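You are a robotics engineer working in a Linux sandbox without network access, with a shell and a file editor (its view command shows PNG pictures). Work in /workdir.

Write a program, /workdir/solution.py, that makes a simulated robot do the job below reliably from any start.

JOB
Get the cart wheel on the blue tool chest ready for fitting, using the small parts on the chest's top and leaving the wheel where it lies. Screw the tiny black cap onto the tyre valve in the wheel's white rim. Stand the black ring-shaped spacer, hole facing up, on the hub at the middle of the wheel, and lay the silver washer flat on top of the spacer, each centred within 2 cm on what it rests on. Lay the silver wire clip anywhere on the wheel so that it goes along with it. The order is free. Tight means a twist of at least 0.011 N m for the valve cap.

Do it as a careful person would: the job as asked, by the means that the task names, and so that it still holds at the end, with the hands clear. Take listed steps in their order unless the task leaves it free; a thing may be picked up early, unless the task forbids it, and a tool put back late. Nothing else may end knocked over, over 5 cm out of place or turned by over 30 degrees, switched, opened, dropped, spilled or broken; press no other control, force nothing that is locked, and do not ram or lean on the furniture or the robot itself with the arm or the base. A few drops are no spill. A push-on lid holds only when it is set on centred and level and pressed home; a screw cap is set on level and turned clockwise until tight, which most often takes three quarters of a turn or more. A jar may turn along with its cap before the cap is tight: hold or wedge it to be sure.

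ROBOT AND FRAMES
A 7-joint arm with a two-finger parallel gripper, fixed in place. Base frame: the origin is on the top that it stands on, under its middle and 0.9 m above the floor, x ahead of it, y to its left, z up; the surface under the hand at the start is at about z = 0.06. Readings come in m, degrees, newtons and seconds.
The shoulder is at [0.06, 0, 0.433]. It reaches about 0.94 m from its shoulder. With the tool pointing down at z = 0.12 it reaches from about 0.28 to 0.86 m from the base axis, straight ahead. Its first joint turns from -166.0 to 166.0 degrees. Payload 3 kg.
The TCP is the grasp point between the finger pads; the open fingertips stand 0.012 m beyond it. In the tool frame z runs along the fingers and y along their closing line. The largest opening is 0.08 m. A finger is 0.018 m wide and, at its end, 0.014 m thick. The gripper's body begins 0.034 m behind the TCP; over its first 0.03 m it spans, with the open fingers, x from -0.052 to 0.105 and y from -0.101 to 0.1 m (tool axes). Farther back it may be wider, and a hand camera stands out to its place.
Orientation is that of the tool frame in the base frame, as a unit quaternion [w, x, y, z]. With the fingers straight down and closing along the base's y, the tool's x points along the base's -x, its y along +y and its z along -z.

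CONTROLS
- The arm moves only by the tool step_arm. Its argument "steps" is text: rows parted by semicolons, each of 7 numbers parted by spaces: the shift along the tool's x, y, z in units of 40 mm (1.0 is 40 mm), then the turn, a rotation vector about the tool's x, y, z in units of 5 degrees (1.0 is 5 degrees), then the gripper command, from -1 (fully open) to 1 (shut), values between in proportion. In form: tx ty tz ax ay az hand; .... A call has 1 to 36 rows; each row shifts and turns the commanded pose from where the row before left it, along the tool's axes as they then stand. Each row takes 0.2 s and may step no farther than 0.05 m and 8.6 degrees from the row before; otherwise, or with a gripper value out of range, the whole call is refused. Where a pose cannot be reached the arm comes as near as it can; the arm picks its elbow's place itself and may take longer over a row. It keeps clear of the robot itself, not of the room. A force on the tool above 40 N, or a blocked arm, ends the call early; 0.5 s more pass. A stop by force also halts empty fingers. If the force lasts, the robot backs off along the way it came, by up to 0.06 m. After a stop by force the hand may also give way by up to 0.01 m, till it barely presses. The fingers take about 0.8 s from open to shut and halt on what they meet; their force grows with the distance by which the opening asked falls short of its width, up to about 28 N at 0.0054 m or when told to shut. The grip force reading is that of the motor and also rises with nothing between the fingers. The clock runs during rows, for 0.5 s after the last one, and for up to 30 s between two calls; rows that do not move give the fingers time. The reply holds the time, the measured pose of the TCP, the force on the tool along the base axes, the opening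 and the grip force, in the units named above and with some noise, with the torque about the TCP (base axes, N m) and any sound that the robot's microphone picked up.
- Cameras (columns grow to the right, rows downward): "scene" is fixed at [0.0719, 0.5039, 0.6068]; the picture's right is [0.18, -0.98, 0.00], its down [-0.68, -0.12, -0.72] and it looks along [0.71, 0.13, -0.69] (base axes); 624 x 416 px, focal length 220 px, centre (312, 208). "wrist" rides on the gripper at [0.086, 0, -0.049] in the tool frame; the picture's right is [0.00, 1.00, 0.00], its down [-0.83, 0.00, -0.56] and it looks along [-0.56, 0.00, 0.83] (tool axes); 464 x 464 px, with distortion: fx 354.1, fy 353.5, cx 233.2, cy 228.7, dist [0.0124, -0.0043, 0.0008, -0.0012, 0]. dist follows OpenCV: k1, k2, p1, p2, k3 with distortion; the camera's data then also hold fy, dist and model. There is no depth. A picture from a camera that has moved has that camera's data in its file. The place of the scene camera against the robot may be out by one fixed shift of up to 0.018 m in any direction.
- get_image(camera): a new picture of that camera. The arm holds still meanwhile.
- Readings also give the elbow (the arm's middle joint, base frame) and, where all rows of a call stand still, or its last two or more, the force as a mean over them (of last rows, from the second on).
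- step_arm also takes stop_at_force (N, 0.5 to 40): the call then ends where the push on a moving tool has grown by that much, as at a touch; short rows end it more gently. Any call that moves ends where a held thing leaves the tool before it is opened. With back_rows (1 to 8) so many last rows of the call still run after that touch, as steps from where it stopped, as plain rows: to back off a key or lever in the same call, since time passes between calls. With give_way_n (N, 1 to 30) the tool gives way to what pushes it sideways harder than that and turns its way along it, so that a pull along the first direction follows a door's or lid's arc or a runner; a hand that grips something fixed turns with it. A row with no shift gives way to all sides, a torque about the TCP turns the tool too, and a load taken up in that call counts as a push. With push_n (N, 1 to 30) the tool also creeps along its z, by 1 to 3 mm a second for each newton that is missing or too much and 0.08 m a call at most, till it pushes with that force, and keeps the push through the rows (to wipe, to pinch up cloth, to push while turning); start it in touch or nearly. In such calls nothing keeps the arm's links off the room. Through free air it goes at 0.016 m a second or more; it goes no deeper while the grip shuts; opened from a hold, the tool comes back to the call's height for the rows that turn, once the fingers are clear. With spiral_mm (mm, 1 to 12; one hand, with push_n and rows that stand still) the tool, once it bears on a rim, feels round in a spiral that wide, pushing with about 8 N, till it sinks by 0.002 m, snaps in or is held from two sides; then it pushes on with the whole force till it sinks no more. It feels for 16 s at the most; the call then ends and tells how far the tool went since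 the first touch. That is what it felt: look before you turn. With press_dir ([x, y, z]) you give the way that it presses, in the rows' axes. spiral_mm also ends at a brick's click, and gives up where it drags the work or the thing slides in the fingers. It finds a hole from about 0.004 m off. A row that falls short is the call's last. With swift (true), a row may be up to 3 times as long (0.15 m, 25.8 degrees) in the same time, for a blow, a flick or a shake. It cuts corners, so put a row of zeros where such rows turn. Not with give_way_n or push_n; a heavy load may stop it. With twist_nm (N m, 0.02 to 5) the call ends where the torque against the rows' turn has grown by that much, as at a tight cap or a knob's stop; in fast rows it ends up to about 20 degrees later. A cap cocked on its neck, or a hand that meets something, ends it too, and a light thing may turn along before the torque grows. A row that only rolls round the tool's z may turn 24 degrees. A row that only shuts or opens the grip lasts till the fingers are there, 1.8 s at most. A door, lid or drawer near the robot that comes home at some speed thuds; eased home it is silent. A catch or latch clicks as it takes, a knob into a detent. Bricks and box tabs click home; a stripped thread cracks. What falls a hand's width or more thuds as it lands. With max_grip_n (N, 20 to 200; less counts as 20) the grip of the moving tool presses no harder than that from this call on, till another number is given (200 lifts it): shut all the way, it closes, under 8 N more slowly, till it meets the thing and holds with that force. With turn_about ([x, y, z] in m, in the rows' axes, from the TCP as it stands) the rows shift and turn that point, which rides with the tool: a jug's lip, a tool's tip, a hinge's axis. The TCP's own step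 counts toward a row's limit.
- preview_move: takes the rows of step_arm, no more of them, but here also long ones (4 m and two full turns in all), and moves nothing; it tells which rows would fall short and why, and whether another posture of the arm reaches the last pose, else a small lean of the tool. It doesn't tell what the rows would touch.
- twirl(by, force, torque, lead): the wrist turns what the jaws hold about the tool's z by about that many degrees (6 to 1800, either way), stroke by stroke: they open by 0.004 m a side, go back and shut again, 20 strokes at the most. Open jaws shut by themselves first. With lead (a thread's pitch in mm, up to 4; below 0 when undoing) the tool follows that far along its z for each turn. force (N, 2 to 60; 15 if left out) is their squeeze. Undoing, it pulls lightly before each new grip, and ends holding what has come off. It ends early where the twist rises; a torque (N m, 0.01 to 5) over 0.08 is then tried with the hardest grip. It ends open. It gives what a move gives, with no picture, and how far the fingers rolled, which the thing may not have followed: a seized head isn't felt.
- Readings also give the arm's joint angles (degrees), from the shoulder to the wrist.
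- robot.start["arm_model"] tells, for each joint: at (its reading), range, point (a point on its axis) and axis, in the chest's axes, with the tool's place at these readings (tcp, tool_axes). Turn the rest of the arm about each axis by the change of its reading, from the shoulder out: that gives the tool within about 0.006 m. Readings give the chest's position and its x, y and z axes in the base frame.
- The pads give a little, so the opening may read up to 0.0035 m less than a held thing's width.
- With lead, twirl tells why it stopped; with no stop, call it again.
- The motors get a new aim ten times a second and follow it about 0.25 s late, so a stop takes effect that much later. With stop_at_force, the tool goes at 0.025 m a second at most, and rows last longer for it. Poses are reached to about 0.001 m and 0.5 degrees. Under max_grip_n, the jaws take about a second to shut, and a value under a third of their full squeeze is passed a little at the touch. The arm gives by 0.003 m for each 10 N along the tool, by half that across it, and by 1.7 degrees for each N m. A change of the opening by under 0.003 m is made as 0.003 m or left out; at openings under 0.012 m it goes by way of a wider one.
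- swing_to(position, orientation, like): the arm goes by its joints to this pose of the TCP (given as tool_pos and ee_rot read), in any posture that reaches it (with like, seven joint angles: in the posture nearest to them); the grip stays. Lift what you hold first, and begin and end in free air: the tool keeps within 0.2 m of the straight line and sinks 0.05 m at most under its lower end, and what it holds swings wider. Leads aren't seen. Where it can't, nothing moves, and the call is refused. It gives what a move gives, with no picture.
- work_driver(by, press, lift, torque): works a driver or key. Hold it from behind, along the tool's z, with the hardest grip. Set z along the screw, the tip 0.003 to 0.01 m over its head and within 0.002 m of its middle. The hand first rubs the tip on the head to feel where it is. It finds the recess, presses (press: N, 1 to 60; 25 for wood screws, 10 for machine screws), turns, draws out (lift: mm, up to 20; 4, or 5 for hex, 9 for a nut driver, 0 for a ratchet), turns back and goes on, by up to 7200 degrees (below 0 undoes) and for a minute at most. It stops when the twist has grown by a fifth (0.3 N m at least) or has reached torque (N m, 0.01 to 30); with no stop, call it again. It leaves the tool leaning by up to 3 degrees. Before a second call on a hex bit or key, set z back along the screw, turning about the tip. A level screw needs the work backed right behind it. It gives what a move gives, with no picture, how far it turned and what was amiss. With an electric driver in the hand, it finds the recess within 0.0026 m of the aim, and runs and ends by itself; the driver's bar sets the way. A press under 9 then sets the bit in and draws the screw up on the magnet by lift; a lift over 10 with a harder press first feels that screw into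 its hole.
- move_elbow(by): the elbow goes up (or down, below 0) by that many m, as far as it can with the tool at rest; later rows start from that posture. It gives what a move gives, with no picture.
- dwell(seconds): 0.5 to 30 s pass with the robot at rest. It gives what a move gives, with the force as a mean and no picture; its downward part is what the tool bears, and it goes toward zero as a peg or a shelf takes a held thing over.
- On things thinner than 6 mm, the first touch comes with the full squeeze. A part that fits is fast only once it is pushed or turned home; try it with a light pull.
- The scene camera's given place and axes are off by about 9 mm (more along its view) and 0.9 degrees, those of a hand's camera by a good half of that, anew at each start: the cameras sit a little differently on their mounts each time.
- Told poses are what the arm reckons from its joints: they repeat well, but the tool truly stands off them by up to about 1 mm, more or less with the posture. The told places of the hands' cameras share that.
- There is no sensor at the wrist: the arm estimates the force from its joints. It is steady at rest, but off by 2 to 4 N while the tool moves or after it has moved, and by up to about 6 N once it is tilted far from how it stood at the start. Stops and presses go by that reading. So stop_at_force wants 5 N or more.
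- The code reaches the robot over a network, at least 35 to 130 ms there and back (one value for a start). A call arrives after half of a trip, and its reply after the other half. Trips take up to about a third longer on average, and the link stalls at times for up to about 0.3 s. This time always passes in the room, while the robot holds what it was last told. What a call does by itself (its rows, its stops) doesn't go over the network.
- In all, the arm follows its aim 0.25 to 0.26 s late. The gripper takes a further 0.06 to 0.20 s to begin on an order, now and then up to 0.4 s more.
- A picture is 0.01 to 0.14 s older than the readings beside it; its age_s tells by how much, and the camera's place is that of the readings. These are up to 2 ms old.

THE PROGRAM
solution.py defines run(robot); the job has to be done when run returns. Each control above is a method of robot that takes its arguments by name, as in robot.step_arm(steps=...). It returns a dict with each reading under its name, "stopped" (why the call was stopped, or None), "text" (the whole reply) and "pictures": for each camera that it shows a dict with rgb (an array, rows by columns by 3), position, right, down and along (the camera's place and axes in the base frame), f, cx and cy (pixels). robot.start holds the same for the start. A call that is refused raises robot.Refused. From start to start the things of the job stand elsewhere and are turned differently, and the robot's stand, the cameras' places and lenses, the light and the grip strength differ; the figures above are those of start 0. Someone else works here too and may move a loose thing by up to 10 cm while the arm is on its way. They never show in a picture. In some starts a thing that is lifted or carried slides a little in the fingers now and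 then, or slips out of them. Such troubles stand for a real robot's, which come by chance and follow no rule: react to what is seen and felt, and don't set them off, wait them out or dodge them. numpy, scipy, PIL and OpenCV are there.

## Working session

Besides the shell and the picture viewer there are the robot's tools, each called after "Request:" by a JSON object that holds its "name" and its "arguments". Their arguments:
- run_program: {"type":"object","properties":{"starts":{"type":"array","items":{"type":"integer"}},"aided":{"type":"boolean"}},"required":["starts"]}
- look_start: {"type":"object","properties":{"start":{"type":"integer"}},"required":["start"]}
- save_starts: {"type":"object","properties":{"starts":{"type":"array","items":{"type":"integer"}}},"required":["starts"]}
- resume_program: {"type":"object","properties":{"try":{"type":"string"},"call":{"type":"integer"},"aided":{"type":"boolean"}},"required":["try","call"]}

Start 0 reads:
time_s: 0.0
tool_pos: [0.4264, 0.2755, 0.3706]
ee_rot: [0.0, 0.0, 1.0, 0.0]
ft_force: [0.0, 0.0, 0.0]
torque: [0.0, 0.0, 0.0]
gripper_width: 0.0799
grip_force: 0.1
joint angles: [33.2, -10.8, 3.7, 140.4, 0.9, 50.4, 36.2]
elbow: [0.0748, 0.016, 0.7591]
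chest position: [0.0, -0.0, 0.4329]
chest axes: [[1.0, 0.0, 0.0], [0.0, 1.0, 0.0], [0.0, 0.0, 1.0]]
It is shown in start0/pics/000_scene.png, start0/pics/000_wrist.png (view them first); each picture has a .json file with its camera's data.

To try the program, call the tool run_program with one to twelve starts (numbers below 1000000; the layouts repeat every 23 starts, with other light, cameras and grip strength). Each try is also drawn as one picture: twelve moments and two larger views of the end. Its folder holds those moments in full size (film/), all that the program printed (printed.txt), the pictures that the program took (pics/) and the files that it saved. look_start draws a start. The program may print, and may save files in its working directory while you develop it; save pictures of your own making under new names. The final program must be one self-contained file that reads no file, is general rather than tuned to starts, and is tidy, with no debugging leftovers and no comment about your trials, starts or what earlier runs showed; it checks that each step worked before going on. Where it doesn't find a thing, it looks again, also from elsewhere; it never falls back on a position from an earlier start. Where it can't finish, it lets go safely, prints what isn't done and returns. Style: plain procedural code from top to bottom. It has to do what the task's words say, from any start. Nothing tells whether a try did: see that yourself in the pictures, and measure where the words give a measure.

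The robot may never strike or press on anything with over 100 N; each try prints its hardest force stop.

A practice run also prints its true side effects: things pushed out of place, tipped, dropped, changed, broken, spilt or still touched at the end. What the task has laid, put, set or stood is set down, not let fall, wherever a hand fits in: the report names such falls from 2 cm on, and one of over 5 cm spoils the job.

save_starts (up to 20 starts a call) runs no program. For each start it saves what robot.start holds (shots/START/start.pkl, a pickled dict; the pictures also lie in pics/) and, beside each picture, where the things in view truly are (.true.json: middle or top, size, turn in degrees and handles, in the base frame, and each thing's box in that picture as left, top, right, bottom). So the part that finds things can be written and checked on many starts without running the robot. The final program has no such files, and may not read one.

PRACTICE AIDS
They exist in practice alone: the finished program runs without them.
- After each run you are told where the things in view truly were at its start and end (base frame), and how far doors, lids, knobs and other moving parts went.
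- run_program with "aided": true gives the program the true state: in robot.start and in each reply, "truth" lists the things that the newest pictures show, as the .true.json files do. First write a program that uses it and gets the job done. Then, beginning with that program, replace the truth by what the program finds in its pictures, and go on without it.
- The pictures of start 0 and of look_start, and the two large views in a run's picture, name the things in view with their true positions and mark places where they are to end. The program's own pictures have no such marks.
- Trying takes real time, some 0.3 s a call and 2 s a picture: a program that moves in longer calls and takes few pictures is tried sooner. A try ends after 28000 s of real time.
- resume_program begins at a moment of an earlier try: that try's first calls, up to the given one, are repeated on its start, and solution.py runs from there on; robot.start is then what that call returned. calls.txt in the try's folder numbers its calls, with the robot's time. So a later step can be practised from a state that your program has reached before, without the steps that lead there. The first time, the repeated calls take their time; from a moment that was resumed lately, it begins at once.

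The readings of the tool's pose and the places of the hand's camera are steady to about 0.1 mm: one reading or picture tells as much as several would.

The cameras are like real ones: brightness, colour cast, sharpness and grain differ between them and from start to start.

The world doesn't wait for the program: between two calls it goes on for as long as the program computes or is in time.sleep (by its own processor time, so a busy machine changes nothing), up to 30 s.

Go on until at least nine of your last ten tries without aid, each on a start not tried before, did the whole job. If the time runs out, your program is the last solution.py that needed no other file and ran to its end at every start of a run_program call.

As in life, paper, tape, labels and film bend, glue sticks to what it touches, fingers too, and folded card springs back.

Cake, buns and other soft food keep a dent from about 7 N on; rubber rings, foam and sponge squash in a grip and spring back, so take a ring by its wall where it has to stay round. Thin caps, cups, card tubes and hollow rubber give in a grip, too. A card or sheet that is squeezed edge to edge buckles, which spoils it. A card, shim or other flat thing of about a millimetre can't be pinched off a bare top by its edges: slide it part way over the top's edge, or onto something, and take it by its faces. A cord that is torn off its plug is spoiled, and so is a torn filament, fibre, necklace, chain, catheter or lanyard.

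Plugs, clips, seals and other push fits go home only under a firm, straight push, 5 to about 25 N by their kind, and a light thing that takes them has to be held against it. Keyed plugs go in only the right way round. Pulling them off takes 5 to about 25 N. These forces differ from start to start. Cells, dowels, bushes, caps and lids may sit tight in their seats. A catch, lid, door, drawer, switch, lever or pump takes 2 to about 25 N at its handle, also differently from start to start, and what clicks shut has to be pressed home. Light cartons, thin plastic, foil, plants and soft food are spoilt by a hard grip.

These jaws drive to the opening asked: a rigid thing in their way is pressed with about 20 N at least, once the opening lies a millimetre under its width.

```bash
cd /workdir; ls -laR . | head -50; cat start0/pics/*.json; nproc; free -g; python3 -c "import cv2, scipy, numpy; print(cv2.__version__, scipy.__version__, numpy.__version__)"; pip list 2>/dev/null
```

```text
.:
total 16
drwxr-xr-x  4 agent agent 4096 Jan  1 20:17 .
drwxr-xr-x 22 root  root  4096 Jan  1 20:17 ..
drwxr-xr-x  2 agent agent 4096 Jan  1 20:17 pics
drwxr-xr-x  3 agent agent 4096 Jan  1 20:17 start0

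./pics:
total 8
drwxr-xr-x 2 agent agent 4096 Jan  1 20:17 .
drwxr-xr-x 4 agent agent 4096 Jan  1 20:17 ..

./start0:
total 12
drwxr-xr-x 3 agent agent 4096 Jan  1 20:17 .
drwxr-xr-x 4 agent agent 4096 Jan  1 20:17 ..
drwxr-xr-x 2 agent agent 4096 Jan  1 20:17 pics

./start0/pics:
total 700
drwxr-xr-x 2 agent agent   4096 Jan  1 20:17 .
drwxr-xr-x 3 agent agent   4096 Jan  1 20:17 ..
-rw-r--r-- 1 agent agent    198 Jan  1  1970 000_scene.json
-rw-r--r-- 1 agent agent 406376 Jan  1  1970 000_scene.png
-rw-r--r-- 1 agent agent    274 Jan  1  1970 000_wrist.json
-rw-r--r-- 1 agent agent 288164 Jan  1  1970 000_wrist.png
{"position": [0.0719, 0.5039, 0.6068], "right": [0.1752, -0.9845, 0.0], "down": [-0.6789, -0.1208, -0.7243], "along": [0.7131, 0.1269, -0.6895], "f": 220.3, "cx": 312.0, "cy": 208.0, "age_s": 0.079}{"position": [0.3402, 0.2757, 0.4208], "right": [0.0004, 1.0, -0.0003], "down": [0.827, -0.0001, 0.5622], "along": [0.5622, -0.0004, -0.827], "f": 354.1, "cx": 233.2, "cy": 228.7, "fy": 353.5, "dist": [0.0124, -0.0043, 0.0008, -0.0012, 0], "model": "radial", "age_s": 0.084}2
               total        used        free      shared  buff/cache   available
Mem:               3           0           3           0           0           3
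Swap:              0           0           0
4.12.0 1.16.1 2.3.5
```

View /workdir/start0/pics/000_scene.png

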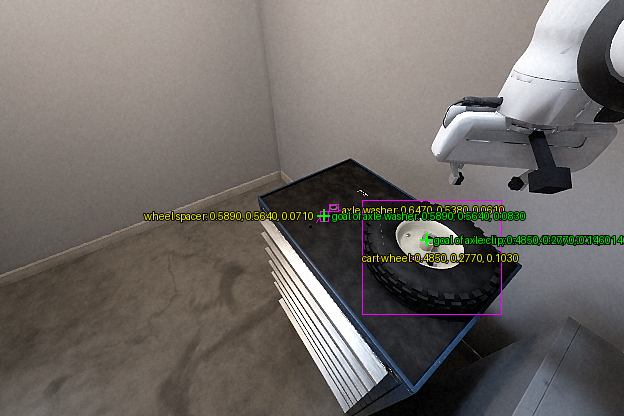

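View /workdir/start0/pics/000_wrist.png

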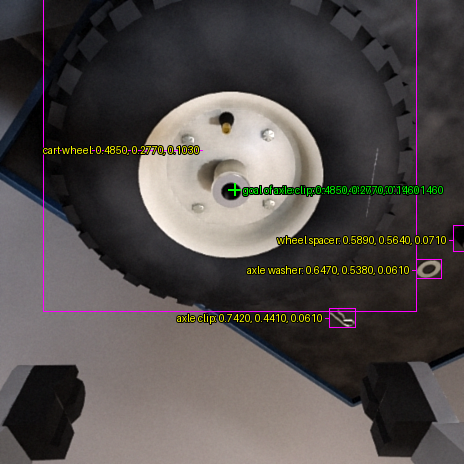

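Request:
{"name": "save_starts", "arguments": {"starts": [0,1,2,3,4,5,6,7,8,9,10,11]}}

```text
shots/0: start.pkl, pics/000_scene.true.json, pics/000_wrist.true.json
shots/1: start.pkl, pics/000_scene.true.json, pics/000_wrist.true.json
shots/2: start.pkl, pics/000_scene.true.json, pics/000_wrist.true.json
shots/3: start.pkl, pics/000_scene.true.json, pics/000_wrist.true.json
shots/4: start.pkl, pics/000_scene.true.json, pics/000_wrist.true.json
shots/5: start.pkl, pics/000_scene.true.json, pics/000_wrist.true.json
shots/6: start.pkl, pics/000_scene.true.json, pics/000_wrist.true.json
shots/7: start.pkl, pics/000_scene.true.json, pics/000_wrist.true.json
shots/8: start.pkl, pics/000_scene.true.json, pics/000_wrist.true.json
shots/9: start.pkl, pics/000_scene.true.json, pics/000_wrist.true.json
shots/10: start.pkl, pics/000_scene.true.json, pics/000_wrist.true.json
shots/11: start.pkl, pics/000_scene.true.json, pics/000_wrist.true.json
```

Request:
{"name": "look_start", "arguments": {"start": 1}}

```text
time_s: 0.0
tool_pos: [0.397, 0.303, 0.2928]
ee_rot: [0.0, -0.001, 1.0, 0.0]
ft_force: [0.0, 0.0, 0.0]
torque: [0.0, 0.0, 0.0]
gripper_width: 0.08
grip_force: 0.1
joint angles: [40.7, -3.2, 1.3, 145.4, 0.1, 37.8, 41.9]
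elbow: [0.108, 0.0439, 0.7532]
chest position: [-0.0002, 0.0001, 0.4331]
chest axes: [[1.0, 0.0, 0.0], [0.0, 1.0, 0.0], [0.0, 0.0, 1.0]]
pictures: runs/002_start1/pics/000_scene.png, runs/002_start1/pics/000_wrist.png
```

```bash
cd /workdir; cat shots/0/pics/*.true.json; echo; python3 -c "
import pickle
d=pickle.load(open('shots/0/start.pkl','rb'))
for k,v in d.items():
    if k=='pictures':
        for c,p in v.items(): print(c,{a:(b if a!='rgb' else b.shape) for a,b in p.items()})
    else: print(k,repr(v))
"
```

```text
{"time_s": 0.0, "things": [{"name": "cart wheel", "centre": [0.485, 0.277, 0.103], "size": [0.33, 0.33, 0.085], "yaw": -176.0, "tilt": 0, "foot_top_z": [0.06, 0.145], "box": [362, 200, 501, 314]}, {"name": "wheel spacer", "centre": [0.589, 0.564, 0.071], "size": [0.024, 0.024, 0.022], "yaw": 98.0, "tilt": 0, "foot_top_z": [0.06, 0.082], "box": [320, 211, 328, 221]}, {"name": "axle washer", "centre": [0.647, 0.538, 0.061], "size": [0.03, 0.03, 0.002], "yaw": 131.0, "tilt": 0, "foot_top_z": [0.06, 0.062], "box": [329, 204, 338, 211]}, {"name": "axle clip", "centre": [0.742, 0.441, 0.061], "size": [0.016, 0.003, 0.048], "yaw": 135.0, "tilt": 90, "foot_top_z": [0.06, 0.063]}]}{"time_s": 0.0, "things": [{"name": "cart wheel", "centre": [0.485, 0.277, 0.103], "size": [0.33, 0.33, 0.085], "yaw": -176.0, "tilt": 0, "foot_top_z": [0.06, 0.145], "box": [43, -7, 416, 311]}, {"name": "wheel spacer", "centre": [0.589, 0.564, 0.071], "size": [0.024, 0.024, 0.022], "yaw": 98.0, "tilt": 0, "foot_top_z": [0.06, 0.082], "box": [453, 225, 468, 251]}, {"name": "axle washer", "centre": [0.647, 0.538, 0.061], "size": [0.03, 0.03, 0.002], "yaw": 131.0, "tilt": 0, "foot_top_z": [0.06, 0.062], "box": [416, 259, 441, 278]}, {"name": "axle clip", "centre": [0.742, 0.441, 0.061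], "size": [0.016, 0.003, 0.048], "yaw": 135.0, "tilt": 90, "foot_top_z": [0.06, 0.063], "box": [329, 308, 355, 327]}]}
stopped None
text 'time_s: 0.0\ntool_pos: [0.4264, 0.2755, 0.3706]\nee_rot: [0.0, 0.0, 1.0, 0.0]\nft_force: [0.0, 0.0, 0.0]\ntorque: [0.0, 0.0, 0.0]\ngripper_width: 0.0799\ngrip_force: 0.1\njoint angles: [33.2, -10.8, 3.7, 140.4, 0.9, 50.4, 36.2]\nelbow: [0.0748, 0.016, 0.7591]\nchest position: [0.0, -0.0, 0.4329]\nchest axes: [[1.0, 0.0, 0.0], [0.0, 1.0, 0.0], [0.0, 0.0, 1.0]]'
time_s 0.0
tool_pos [0.4264, 0.2755, 0.3706]
ee_rot [0.0, 0.0, 1.0, 0.0]
ft_force [0.0, 0.0, 0.0]
torque [0.0, 0.0, 0.0]
gripper_width 0.0799
grip_force 0.1
joint angles [33.2, -10.8, 3.7, 140.4, 0.9, 50.4, 36.2]
elbow [0.0748, 0.016, 0.7591]
chest position [0.0, -0.0, 0.4329]
chest axes [[1.0, 0.0, 0.0], [0.0, 1.0, 0.0], [0.0, 0.0, 1.0]]
scene {'position': array([0.0719, 0.5039, 0.6068]), 'right': array([ 0.1752, -0.9845,  0.    ]), 'down': array([-0.6789, -0.1208, -0.7243]), 'along': array([ 0.7131,  0.1269, -0.6895]), 'f': 220.3, 'cx': 312.0, 'cy': 208.0, 'age_s': 0.079, 'rgb': (416, 624, 3)}
wrist {'position': array([0.3402, 0.2757, 0.4208]), 'right': array([ 4.e-04,  1.e+00, -3.e-04]), 'down': array([ 8.270e-01, -1.000e-04,  5.622e-01]), 'along': array([ 5.622e-01, -4.000e-04, -8.270e-01]), 'f': 354.1, 'cx': 233.2, 'cy': 228.7, 'fy': 353.5, 'dist': array([ 0.0124, -0.0043,  0.0008, -0.0012,  0.    ]), 'model': 'radial', 'age_s': 0.084, 'rgb': (464, 464, 3)}
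arm_model {'at': [33.16, -10.81, 3.73, 140.41, 0.92, 50.37, 36.21], 'range': [[-164.0, 164.0], [-99.0, 99.0], [-164.0, 164.0], [6.0, 174.0], [-164.0, 164.0], [-33.0, 179.0], [-209.0, 119.0]], 'point': [[0.06, 0.0, 0.0], [0.06, 0.0, 0.0], [0.0104, -0.0324, 0.3104], [0.0751, 0.0163, 0.3259], [0.3554, 0.2234, 0.1446], [0.3554, 0.2234, 0.1446], [0.4264, 0.2754, 0.0376]], 'axis': [[0.0, 0.0, 1.0], [-0.547, 0.8371, 0.0], [-0.1571, -0.1026, 0.9822], [-0.5993, 0.8004, -0.0122], [0.6213, 0.4555, -0.6376], [-0.5912, 0.8065, 0.0001], [0.0002, 0.0003, -1.0]], 'slides': [False, False, False, False, False, False, False], 'tcp': [0.4264, 0.2754, -0.0624], 'tool_axes': [[-1.0, -0.0006, -0.0002], [-0.0006, 1.0, 0.0003], [0.0002, 0.0003, -1.0]]}
```

Request:
{"name": "save_starts", "arguments": {"starts": [12,13,14,15,16,17,18,19,20,21,22]}}

```text
shots/12: start.pkl, pics/000_scene.true.json, pics/000_wrist.true.json
shots/13: start.pkl, pics/000_scene.true.json, pics/000_wrist.true.json
shots/14: start.pkl, pics/000_scene.true.json, pics/000_wrist.true.json
shots/15: start.pkl, pics/000_scene.true.json, pics/000_wrist.true.json
shots/16: start.pkl, pics/000_scene.true.json, pics/000_wrist.true.json
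shots/17: start.pkl, pics/000_scene.true.json, pics/000_wrist.true.json
shots/18: start.pkl, pics/000_scene.true.json, pics/000_wrist.true.json
shots/19: start.pkl, pics/000_scene.true.json, pics/000_wrist.true.json
shots/20: start.pkl, pics/000_scene.true.json, pics/000_wrist.true.json
shots/21: start.pkl, pics/000_scene.true.json, pics/000_wrist.true.json
shots/22: start.pkl, pics/000_scene.true.json, pics/000_wrist.true.json
```

View /workdir/runs/002_start1/pics/000_scene.png

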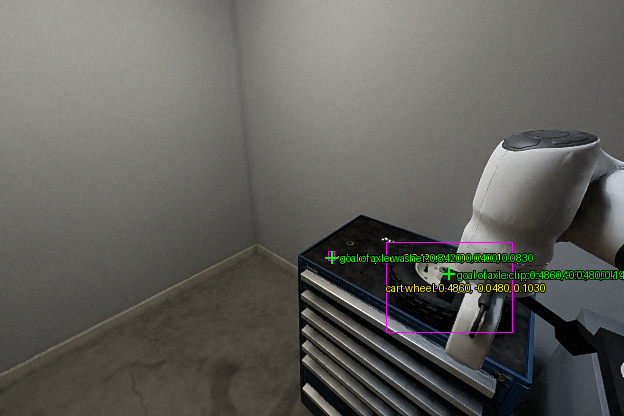

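View /workdir/runs/002_start1/pics/000_wrist.png

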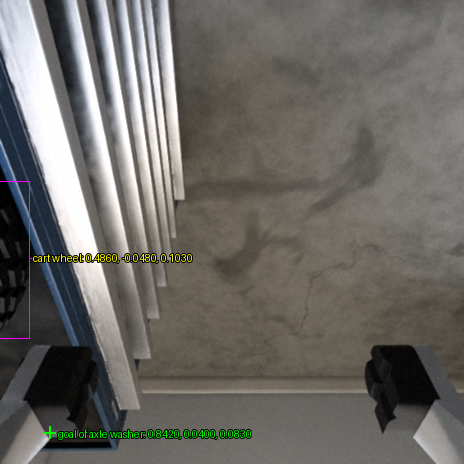

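```bash
cd /workdir; mkdir -p viz; cat > viz/sheet.py <<'E'
import pickle, json, numpy as np, cv2
rows=[]
for s in range(23):
    d=pickle.load(open(f'shots/{s}/start.pkl','rb'))
    th={}
    for c in ('scene','wrist'):
        for t in json.load(open(f'shots/{s}/pics/000_{c}.true.json'))['things']: th[t['name']]=t
    print(s,d['tool_pos'],np.round(d['pictures']['scene']['position'],2),np.round(d['pictures']['scene']['along'],2), round(d['pictures']['scene']['f']))
    for n,t in th.items(): print('    ',n,t['centre'],t['size'],t['yaw'],t['tilt'],t['foot_top_z'], 'r=%.2f'%np.hypot(*t['centre'][:2]))
    im=d['pictures']['scene']['rgb'][:,:,::-1].copy()
    cv2.putText(im,str(s),(10,30),0,1,(0,255,255),2)
    rows.append(im)
rows.append(rows[0]*0)
for k in range(2):
    r=rows[k*12:k*12+12]
    cv2.imwrite(f'viz/scenes{k}.png',np.vstack([np.hstack(r[i*3:i*3+3]) for i in range(4)]))
E
python3 viz/sheet.py
```

```text
0 [0.4264, 0.2755, 0.3706] [0.07 0.5  0.61] [ 0.71  0.13 -0.69] 220
     cart wheel [0.485, 0.277, 0.103] [0.33, 0.33, 0.085] -176.0 0 [0.06, 0.145] r=0.56
     wheel spacer [0.589, 0.564, 0.071] [0.024, 0.024, 0.022] 98.0 0 [0.06, 0.082] r=0.82
     axle washer [0.647, 0.538, 0.061] [0.03, 0.03, 0.002] 131.0 0 [0.06, 0.062] r=0.84
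     axle clip [0.742, 0.441, 0.061] [0.016, 0.003, 0.048] 135.0 90 [0.06, 0.063] r=0.86
1 [0.397, 0.303, 0.2928] [0.42 0.63 0.61] [ 0.6  -0.69 -0.41] 242
     cart wheel [0.486, -0.048, 0.103] [0.33, 0.33, 0.085] -7.0 0 [0.06, 0.145] r=0.49
     wheel spacer [0.842, 0.04, 0.071] [0.024, 0.024, 0.022] 118.0 0 [0.06, 0.082] r=0.84
2 [0.1739, 0.4434, 0.3717] [0.39 0.65 0.75] [-0.18 -0.08 -0.98] 236
     cart wheel [0.438, 0.354, 0.103] [0.33, 0.33, 0.085] 135.0 0 [0.06, 0.145] r=0.56
     wheel spacer [0.523, 0.711, 0.071] [0.024, 0.024, 0.022] 43.0 0 [0.06, 0.082] r=0.88
     axle washer [0.677, 0.591, 0.061] [0.03, 0.03, 0.002] 53.0 0 [0.06, 0.062] r=0.90
     axle clip [0.671, 0.441, 0.061] [0.016, 0.003, 0.048] 135.0 90 [0.06, 0.063] r=0.80
3 [0.2636, 0.4071, 0.2933] [0.4  0.63 0.6 ] [ 0.08 -0.51 -0.86] 280
     cart wheel [0.422, 0.308, 0.103] [0.33, 0.33, 0.085] 108.0 0 [0.06, 0.145] r=0.52
     wheel spacer [0.62, 0.558, 0.071] [0.024, 0.024, 0.022] 144.0 0 [0.06, 0.082] r=0.83
     axle washer [0.69, 0.41, 0.061] [0.03, 0.03, 0.002] 146.0 0 [0.06, 0.062] r=0.80
     axle clip [0.671, 0.441, 0.061] [0.016, 0.003, 0.048] 135.0 90 [0.06, 0.063] r=0.80
     valve cap [0.474, 0.601, 0.066] [0.01, 0.009, 0.012] 135.0 0 [0.06, 0.072] r=0.77Traceback (most recent call last):
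  File "/workdir/viz/sheet.py", line 9, in <module>
    for n,t in th.items(): print('    ',n,t['centre'],t['size'],t['yaw'],t['tilt'],t['foot_top_z'], 'r=%.2f'%np.hypot(*t['centre'][:2]))
                                                      ~^^^^^^^^
KeyError: 'size'
```

View /workdir/viz/scenes0.png

```text
The path /workdir/viz/scenes0.png does not exist. Please provide a valid path.
```

View /workdir/viz/scenes1.png

```text
The path /workdir/viz/scenes1.png does not exist. Please provide a valid path.
```

```bash
cd /workdir; sed -i "s/print('    ',n,t\['centre'\].*/print('    ',{k:v for k,v in t.items() if k not in ('box','size','foot_top_z')}, 'r=%.2f'%np.hypot(*t.get('centre',[0,0])[:2]))/" viz/sheet.py; python3 viz/sheet.py
```

```text
0 [0.4264, 0.2755, 0.3706] [0.07 0.5  0.61] [ 0.71  0.13 -0.69] 220
     {'name': 'cart wheel', 'centre': [0.485, 0.277, 0.103], 'yaw': -176.0, 'tilt': 0} r=0.56
     {'name': 'wheel spacer', 'centre': [0.589, 0.564, 0.071], 'yaw': 98.0, 'tilt': 0} r=0.82
     {'name': 'axle washer', 'centre': [0.647, 0.538, 0.061], 'yaw': 131.0, 'tilt': 0} r=0.84
     {'name': 'axle clip', 'centre': [0.742, 0.441, 0.061], 'yaw': 135.0, 'tilt': 90} r=0.86
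1 [0.397, 0.303, 0.2928] [0.42 0.63 0.61] [ 0.6  -0.69 -0.41] 242
     {'name': 'cart wheel', 'centre': [0.486, -0.048, 0.103], 'yaw': -7.0, 'tilt': 0} r=0.49
     {'name': 'wheel spacer', 'centre': [0.842, 0.04, 0.071], 'yaw': 118.0, 'tilt': 0} r=0.84
2 [0.1739, 0.4434, 0.3717] [0.39 0.65 0.75] [-0.18 -0.08 -0.98] 236
     {'name': 'cart wheel', 'centre': [0.438, 0.354, 0.103], 'yaw': 135.0, 'tilt': 0} r=0.56
     {'name': 'wheel spacer', 'centre': [0.523, 0.711, 0.071], 'yaw': 43.0, 'tilt': 0} r=0.88
     {'name': 'axle washer', 'centre': [0.677, 0.591, 0.061], 'yaw': 53.0, 'tilt': 0} r=0.90
     {'name': 'axle clip', 'centre': [0.671, 0.441, 0.061], 'yaw': 135.0, 'tilt': 90} r=0.80
3 [0.2636, 0.4071, 0.2933] [0.4  0.63 0.6 ] [ 0.08 -0.51 -0.86] 280
     {'name': 'cart wheel', 'centre': [0.422, 0.308, 0.103], 'yaw': 108.0, 'tilt': 0} r=0.52
     {'name': 'wheel spacer', 'centre': [0.62, 0.558, 0.071], 'yaw': 144.0, 'tilt': 0} r=0.83
     {'name': 'axle washer', 'centre': [0.69, 0.41, 0.061], 'yaw': 146.0, 'tilt': 0} r=0.80
     {'name': 'axle clip', 'centre': [0.671, 0.441, 0.061], 'yaw': 135.0, 'tilt': 90} r=0.80
     {'name': 'valve cap', 'centre': [0.474, 0.601, 0.066], 'yaw': 135.0, 'tilt': 0} r=0.77
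     {'name': 'top tool chest drawer', 'centre': [0.432, 0.488, -0.03], 'handles': [[0.317, 0.602, 0.012]], 'moves': 'slides', 'axis': [-0.71, 0.71, 0.0], 'now': 0.0, 'shut_open': [0.0, 0.375]} r=0.65
4 [0.4989, 0.1017, 0.3915] [0.06 0.63 0.76] [ 0.18 -0.61 -0.77] 260
     {'name': 'cart wheel', 'centre': [0.455, 0.207, 0.103], 'yaw': 70.0, 'tilt': 0} r=0.50
     {'name': 'wheel spacer', 'centre': [0.765, 0.256, 0.071], 'yaw': -48.0, 'tilt': 0} r=0.81
     {'name': 'axle washer', 'centre': [0.799, 0.146, 0.061], 'yaw': -7.0, 'tilt': 0} r=0.81
     {'name': 'axle clip', 'centre': [0.736, 0.037, 0.061], 'yaw': 90.0, 'tilt': 90} r=0.74
     {'name': 'valve cap', 'centre': [0.71, 0.29, 0.066], 'yaw': 90.0, 'tilt': 0} r=0.77
5 [0.549, 0.0526, 0.3543] [0.41 0.63 0.6 ] [ 0.37 -0.55 -0.75] 261
     {'name': 'cart wheel', 'centre': [0.436, 0.327, 0.103], 'yaw': 140.0, 'tilt': 0} r=0.55
     {'name': 'wheel spacer', 'centre': [0.542, 0.548, 0.071], 'yaw': -33.0, 'tilt': 0} r=0.77
     {'name': 'axle washer', 'centre': [0.651, 0.561, 0.061], 'yaw': 41.0, 'tilt': 0} r=0.86
     {'name': 'axle clip', 'centre': [0.742, 0.441, 0.061], 'yaw': 135.0, 'tilt': 90} r=0.86
6 [0.4301, 0.3561, 0.3307] [0.23 0.64 0.6 ] [ 0.48 -0.37 -0.8 ] 323
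     {'name': 'cart wheel', 'centre': [0.405, 0.313, 0.103], 'yaw': -24.0, 'tilt': 0} r=0.51
     {'name': 'wheel spacer', 'centre': [0.568, 0.562, 0.071], 'yaw': -101.0, 'tilt': 0} r=0.80
     {'name': 'axle washer', 'centre': [0.628, 0.478, 0.061], 'yaw': 15.0, 'tilt': 0} r=0.79
     {'name': 'axle clip', 'centre': [0.707, 0.405, 0.061], 'yaw': 135.0, 'tilt': 90} r=0.81
     {'name': 'valve cap', 'centre': [0.509, 0.566, 0.066], 'yaw': 135.0, 'tilt': 0} r=0.76
     {'name': 'top tool chest drawer', 'centre': [0.467, 0.452, -0.03], 'handles': [[0.352, 0.567, 0.012]], 'moves': 'slides', 'axis': [-0.71, 0.71, 0.0], 'now': 0.0, 'shut_open': [0.0, 0.375]} r=0.65
7 [0.4496, 0.3335, 0.3241] [0.08 0.64 0.61] [ 0.82 -0.26 -0.51] 288
     {'name': 'cart wheel', 'centre': [0.513, 0.288, 0.103], 'yaw': 47.0, 'tilt': 0} r=0.59
     {'name': 'wheel spacer', 'centre': [0.537, 0.55, 0.071], 'yaw': -46.0, 'tilt': 0} r=0.77
     {'name': 'axle washer', 'centre': [0.671, 0.576, 0.061], 'yaw': 37.0, 'tilt': 0} r=0.88
     {'name': 'axle clip', 'centre': [0.707, 0.405, 0.061], 'yaw': 135.0, 'tilt': 90} r=0.81
     {'name': 'top tool chest drawer', 'centre': [0.467, 0.452, -0.03], 'handles': [[0.352, 0.567, 0.012]], 'moves': 'slides', 'axis': [-0.71, 0.71, 0.0], 'now': 0.0, 'shut_open': [0.0, 0.375]} r=0.65
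8 [0.474, -0.1067, 0.2876] [0.07 0.64 0.6 ] [ 0.73 -0.31 -0.61] 286
     {'name': 'cart wheel', 'centre': [0.452, 0.213, 0.103], 'yaw': 32.0, 'tilt': 0} r=0.50
     {'name': 'wheel spacer', 'centre': [0.611, 0.516, 0.071], 'yaw': -64.0, 'tilt': 0} r=0.80
     {'name': 'axle washer', 'centre': [0.672, 0.436, 0.061], 'yaw': 68.0, 'tilt': 0} r=0.80
     {'name': 'axle clip', 'centre': [0.707, 0.405, 0.061], 'yaw': 135.0, 'tilt': 90} r=0.81
9 [0.2274, 0.4278, 0.2965] [0.4  0.63 0.6 ] [-0.08 -0.5  -0.86] 311
     {'name': 'cart wheel', 'centre': [0.45, 0.26, 0.103], 'yaw': -88.0, 'tilt': 0} r=0.52
     {'name': 'wheel spacer', 'centre': [0.514, 0.612, 0.071], 'yaw': 166.0, 'tilt': 0} r=0.80
     {'name': 'axle washer', 'centre': [0.588, 0.507, 0.061], 'yaw': -27.0, 'tilt': 0} r=0.78
     {'name': 'axle clip', 'centre': [0.707, 0.405, 0.061], 'yaw': 135.0, 'tilt': 90} r=0.81
     {'name': 'valve cap', 'centre': [0.509, 0.566, 0.066], 'yaw': 135.0, 'tilt': 0} r=0.76
     {'name': 'top tool chest drawer', 'centre': [0.467, 0.452, -0.03], 'handles': [[0.352, 0.567, 0.012]], 'moves': 'slides', 'axis': [-0.71, 0.71, 0.0], 'now': 0.0, 'shut_open': [0.0, 0.375]} r=0.65
10 [0.4292, -0.2629, 0.3878] [0.41 0.48 0.77] [ 0.48 -0.66 -0.58] 275
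     {'name': 'cart wheel', 'centre': [0.519, -0.082, 0.103], 'yaw': -2.0, 'tilt': 0} r=0.53
     {'name': 'wheel spacer', 'centre': [0.839, 0.033, 0.071], 'yaw': 166.0, 'tilt': 0} r=0.84
     {'name': 'axle washer', 'centre': [0.808, -0.081, 0.061], 'yaw': -24.0, 'tilt': 0} r=0.81
     {'name': 'axle clip', 'centre': [0.736, -0.213, 0.061], 'yaw': 90.0, 'tilt': 90} r=0.77
11 [0.1198, 0.4227, 0.3588] [0.39 0.63 0.6 ] [-0.3  -0.56 -0.77] 209
     {'name': 'cart wheel', 'centre': [0.402, 0.286, 0.103], 'yaw': 63.0, 'tilt': 0} r=0.49
     {'name': 'wheel spacer', 'centre': [0.626, 0.549, 0.071], 'yaw': 159.0, 'tilt': 0} r=0.83
     {'name': 'axle washer', 'centre': [0.666, 0.512, 0.061], 'yaw': 42.0, 'tilt': 0} r=0.84
     {'name': 'axle clip', 'centre': [0.707, 0.405, 0.061], 'yaw': 135.0, 'tilt': 90} r=0.81
12 [0.1794, 0.3604, 0.3322] [0.39 0.64 0.75] [-0.19 -0.25 -0.95] 252
     {'name': 'cart wheel', 'centre': [0.438, 0.354, 0.103], 'yaw': 135.0, 'tilt': 0} r=0.56
     {'name': 'wheel spacer', 'centre': [0.639, 0.596, 0.071], 'yaw': -168.0, 'tilt': 0} r=0.87
     {'name': 'axle washer', 'centre': [0.681, 0.523, 0.061], 'yaw': 23.0, 'tilt': 0} r=0.86
     {'name': 'axle clip', 'centre': [0.671, 0.441, 0.061], 'yaw': 135.0, 'tilt': 90} r=0.80
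13 [0.4767, -0.0892, 0.3276] [0.4  0.48 0.76] [ 0.14 -0.6  -0.79] 292
     {'name': 'cart wheel', 'centre': [0.451, -0.155, 0.103], 'yaw': -14.0, 'tilt': 0} r=0.48
     {'name': 'wheel spacer', 'centre': [0.723, -0.031, 0.071], 'yaw': 98.0, 'tilt': 0} r=0.72
     {'name': 'axle washer', 'centre': [0.753, -0.085, 0.061], 'yaw': -125.0, 'tilt': 0} r=0.76
     {'name': 'axle clip', 'centre': [0.736, -0.213, 0.061], 'yaw': 90.0, 'tilt': 90} r=0.77
     {'name': 'valve cap', 'centre': [0.71, 0.04, 0.066], 'yaw': 90.0, 'tilt': 0} r=0.71
     {'name': 'top tool chest drawer', 'centre': [0.6, -0.01, -0.03], 'handles': [[0.6, 0.152, 0.012]], 'moves': 'slides', 'axis': [0.0, 1.0, 0.0], 'now': 0.0, 'shut_open': [0.0, 0.375]} r=0.60
14 [0.0294, -0.4862, 0.3474] [ 0.39 -0.65  0.75] [-0.31  0.07 -0.95] 260
     {'name': 'cart wheel', 'centre': [0.279, -0.398, 0.103], 'yaw': 18.0, 'tilt': 0} r=0.49
     {'name': 'wheel spacer', 'centre': [0.616, -0.527, 0.071], 'yaw': -14.0, 'tilt': 0} r=0.81
     {'name': 'axle washer', 'centre': [0.472, -0.574, 0.061], 'yaw': 43.0, 'tilt': 0} r=0.74
     {'name': 'axle clip', 'centre': [0.44, -0.672, 0.061], 'yaw': 45.0, 'tilt': 90} r=0.80
15 [0.4764, -0.0951, 0.3236] [0.05 0.48 0.76] [ 0.07 -0.59 -0.8 ] 249
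     {'name': 'cart wheel', 'centre': [0.439, -0.176, 0.103], 'yaw': 85.0, 'tilt': 0} r=0.47
     {'name': 'wheel spacer', 'centre': [0.732, -0.076, 0.071], 'yaw': -90.0, 'tilt': 0} r=0.74
     {'name': 'axle washer', 'centre': [0.778, -0.234, 0.061], 'yaw': -177.0, 'tilt': 0} r=0.81
     {'name': 'axle clip', 'centre': [0.736, -0.213, 0.061], 'yaw': 90.0, 'tilt': 90} r=0.77
     {'name': 'valve cap', 'centre': [0.71, 0.04, 0.066], 'yaw': 90.0, 'tilt': 0} r=0.71
     {'name': 'top tool chest drawer', 'centre': [0.6, -0.01, -0.03], 'handles': [[0.6, 0.152, 0.012]], 'moves': 'slides', 'axis': [0.0, 1.0, 0.0], 'now': 0.0, 'shut_open': [0.0, 0.375]} r=0.60
16 [0.2984, 0.3136, 0.3915] [0.07 0.49 0.6 ] [ 0.55 -0.37 -0.75] 315
     {'name': 'cart wheel', 'centre': [0.415, 0.302, 0.103], 'yaw': 13.0, 'tilt': 0} r=0.51
     {'name': 'wheel spacer', 'centre': [0.552, 0.631, 0.071], 'yaw': 172.0, 'tilt': 0} r=0.84
     {'name': 'axle washer', 'centre': [0.645, 0.453, 0.061], 'yaw': 101.0, 'tilt': 0} r=0.79
     {'name': 'axle clip', 'centre': [0.707, 0.405, 0.061], 'yaw': 135.0, 'tilt': 90} r=0.81
17 [0.4719, 0.2999, 0.3251] [0.07 0.49 0.6 ] [ 0.58 -0.18 -0.79] 242
     {'name': 'cart wheel', 'centre': [0.448, -0.127, 0.103], 'yaw': -37.0, 'tilt': 0} r=0.47
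     {'name': 'wheel spacer', 'centre': [0.714, -0.042, 0.071], 'yaw': 33.0, 'tilt': 0} r=0.72
     {'name': 'valve cap', 'centre': [0.71, 0.04, 0.066], 'yaw': 90.0, 'tilt': 0} r=0.71
18 [0.4815, -0.0585, 0.3519] [0.24 0.49 0.61] [ 0.74 -0.4  -0.54] 238
     {'name': 'cart wheel', 'centre': [0.447, -0.016, 0.103], 'yaw': 96.0, 'tilt': 0} r=0.45
     {'name': 'wheel spacer', 'centre': [0.782, 0.003, 0.071], 'yaw': -145.0, 'tilt': 0} r=0.78
     {'name': 'axle washer', 'centre': [0.708, -0.029, 0.061], 'yaw': -44.0, 'tilt': 0} r=0.71
     {'name': 'axle clip', 'centre': [0.736, -0.163, 0.061], 'yaw': 90.0, 'tilt': 90} r=0.75
     {'name': 'valve cap', 'centre': [0.71, 0.09, 0.066], 'yaw': 90.0, 'tilt': 0} r=0.72
     {'name': 'top tool chest drawer', 'centre': [0.6, 0.04, -0.03], 'handles': [[0.6, 0.202, 0.012]], 'moves': 'slides', 'axis': [0.0, 1.0, 0.0], 'now': 0.0, 'shut_open': [0.0, 0.375]} r=0.60
19 [0.448, 0.3355, 0.3535] [0.07 0.64 0.6 ] [ 0.53 -0.43 -0.73] 273
     {'name': 'cart wheel', 'centre': [0.453, 0.257, 0.103], 'yaw': -170.0, 'tilt': 0} r=0.52
     {'name': 'wheel spacer', 'centre': [0.581, 0.518, 0.071], 'yaw': 100.0, 'tilt': 0} r=0.78
     {'name': 'axle washer', 'centre': [0.676, 0.529, 0.061], 'yaw': 59.0, 'tilt': 0} r=0.86
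     {'name': 'axle clip', 'centre': [0.707, 0.405, 0.061], 'yaw': 135.0, 'tilt': 90} r=0.81
     {'name': 'valve cap', 'centre': [0.509, 0.566, 0.066], 'yaw': 135.0, 'tilt': 0} r=0.76
     {'name': 'top tool chest drawer', 'centre': [0.467, 0.452, -0.03], 'handles': [[0.352, 0.567, 0.012]], 'moves': 'slides', 'axis': [-0.71, 0.71, 0.0], 'now': 0.0, 'shut_open': [0.0, 0.375]} r=0.65
20 [0.2439, -0.3884, 0.3205] [ 0.39 -0.64  0.59] [-0.21  0.33 -0.92] 242
     {'name': 'cart wheel', 'centre': [0.24, -0.425, 0.103], 'yaw': -126.0, 'tilt': 0} r=0.49
     {'name': 'wheel spacer', 'centre': [0.513, -0.597, 0.071], 'yaw': 157.0, 'tilt': 0} r=0.79
     {'name': 'axle washer', 'centre': [0.421, -0.565, 0.061], 'yaw': 125.0, 'tilt': 0} r=0.70
     {'name': 'axle clip', 'centre': [0.37, -0.672, 0.061], 'yaw': 45.0, 'tilt': 90} r=0.77
     {'name': 'valve cap', 'centre': [0.53, -0.474, 0.066], 'yaw': 45.0, 'tilt': 0} r=0.71
     {'name': 'top tool chest drawer', 'centre': [0.417, -0.432, -0.03], 'handles': [[0.532, -0.317, 0.012]], 'moves': 'slides', 'axis': [0.71, 0.71, 0.0], 'now': 0.0, 'shut_open': [0.0, 0.375]} r=0.60
21 [0.4503, 0.3138, 0.3689] [0.07 0.49 0.76] [ 0.55 -0.29 -0.79] 277
     {'name': 'cart wheel', 'centre': [0.494, -0.139, 0.103], 'yaw': -100.0, 'tilt': 0} r=0.51
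     {'name': 'wheel spacer', 'centre': [0.856, -0.069, 0.071], 'yaw': 77.0, 'tilt': 0} r=0.86
22 [0.4746, -0.0057, 0.3682] [0.23 0.63 0.77] [ 0.33 -0.59 -0.73] 317
     {'name': 'cart wheel', 'centre': [0.474, 0.318, 0.103], 'yaw': 135.0, 'tilt': 0} r=0.57
     {'name': 'wheel spacer', 'centre': [0.697, 0.569, 0.071], 'yaw': -68.0, 'tilt': 0} r=0.90
     {'name': 'axle washer', 'centre': [0.684, 0.51, 0.061], 'yaw': 88.0, 'tilt': 0} r=0.85
     {'name': 'axle clip', 'centre': [0.707, 0.405, 0.061], 'yaw': 135.0, 'tilt': 90} r=0.81
```

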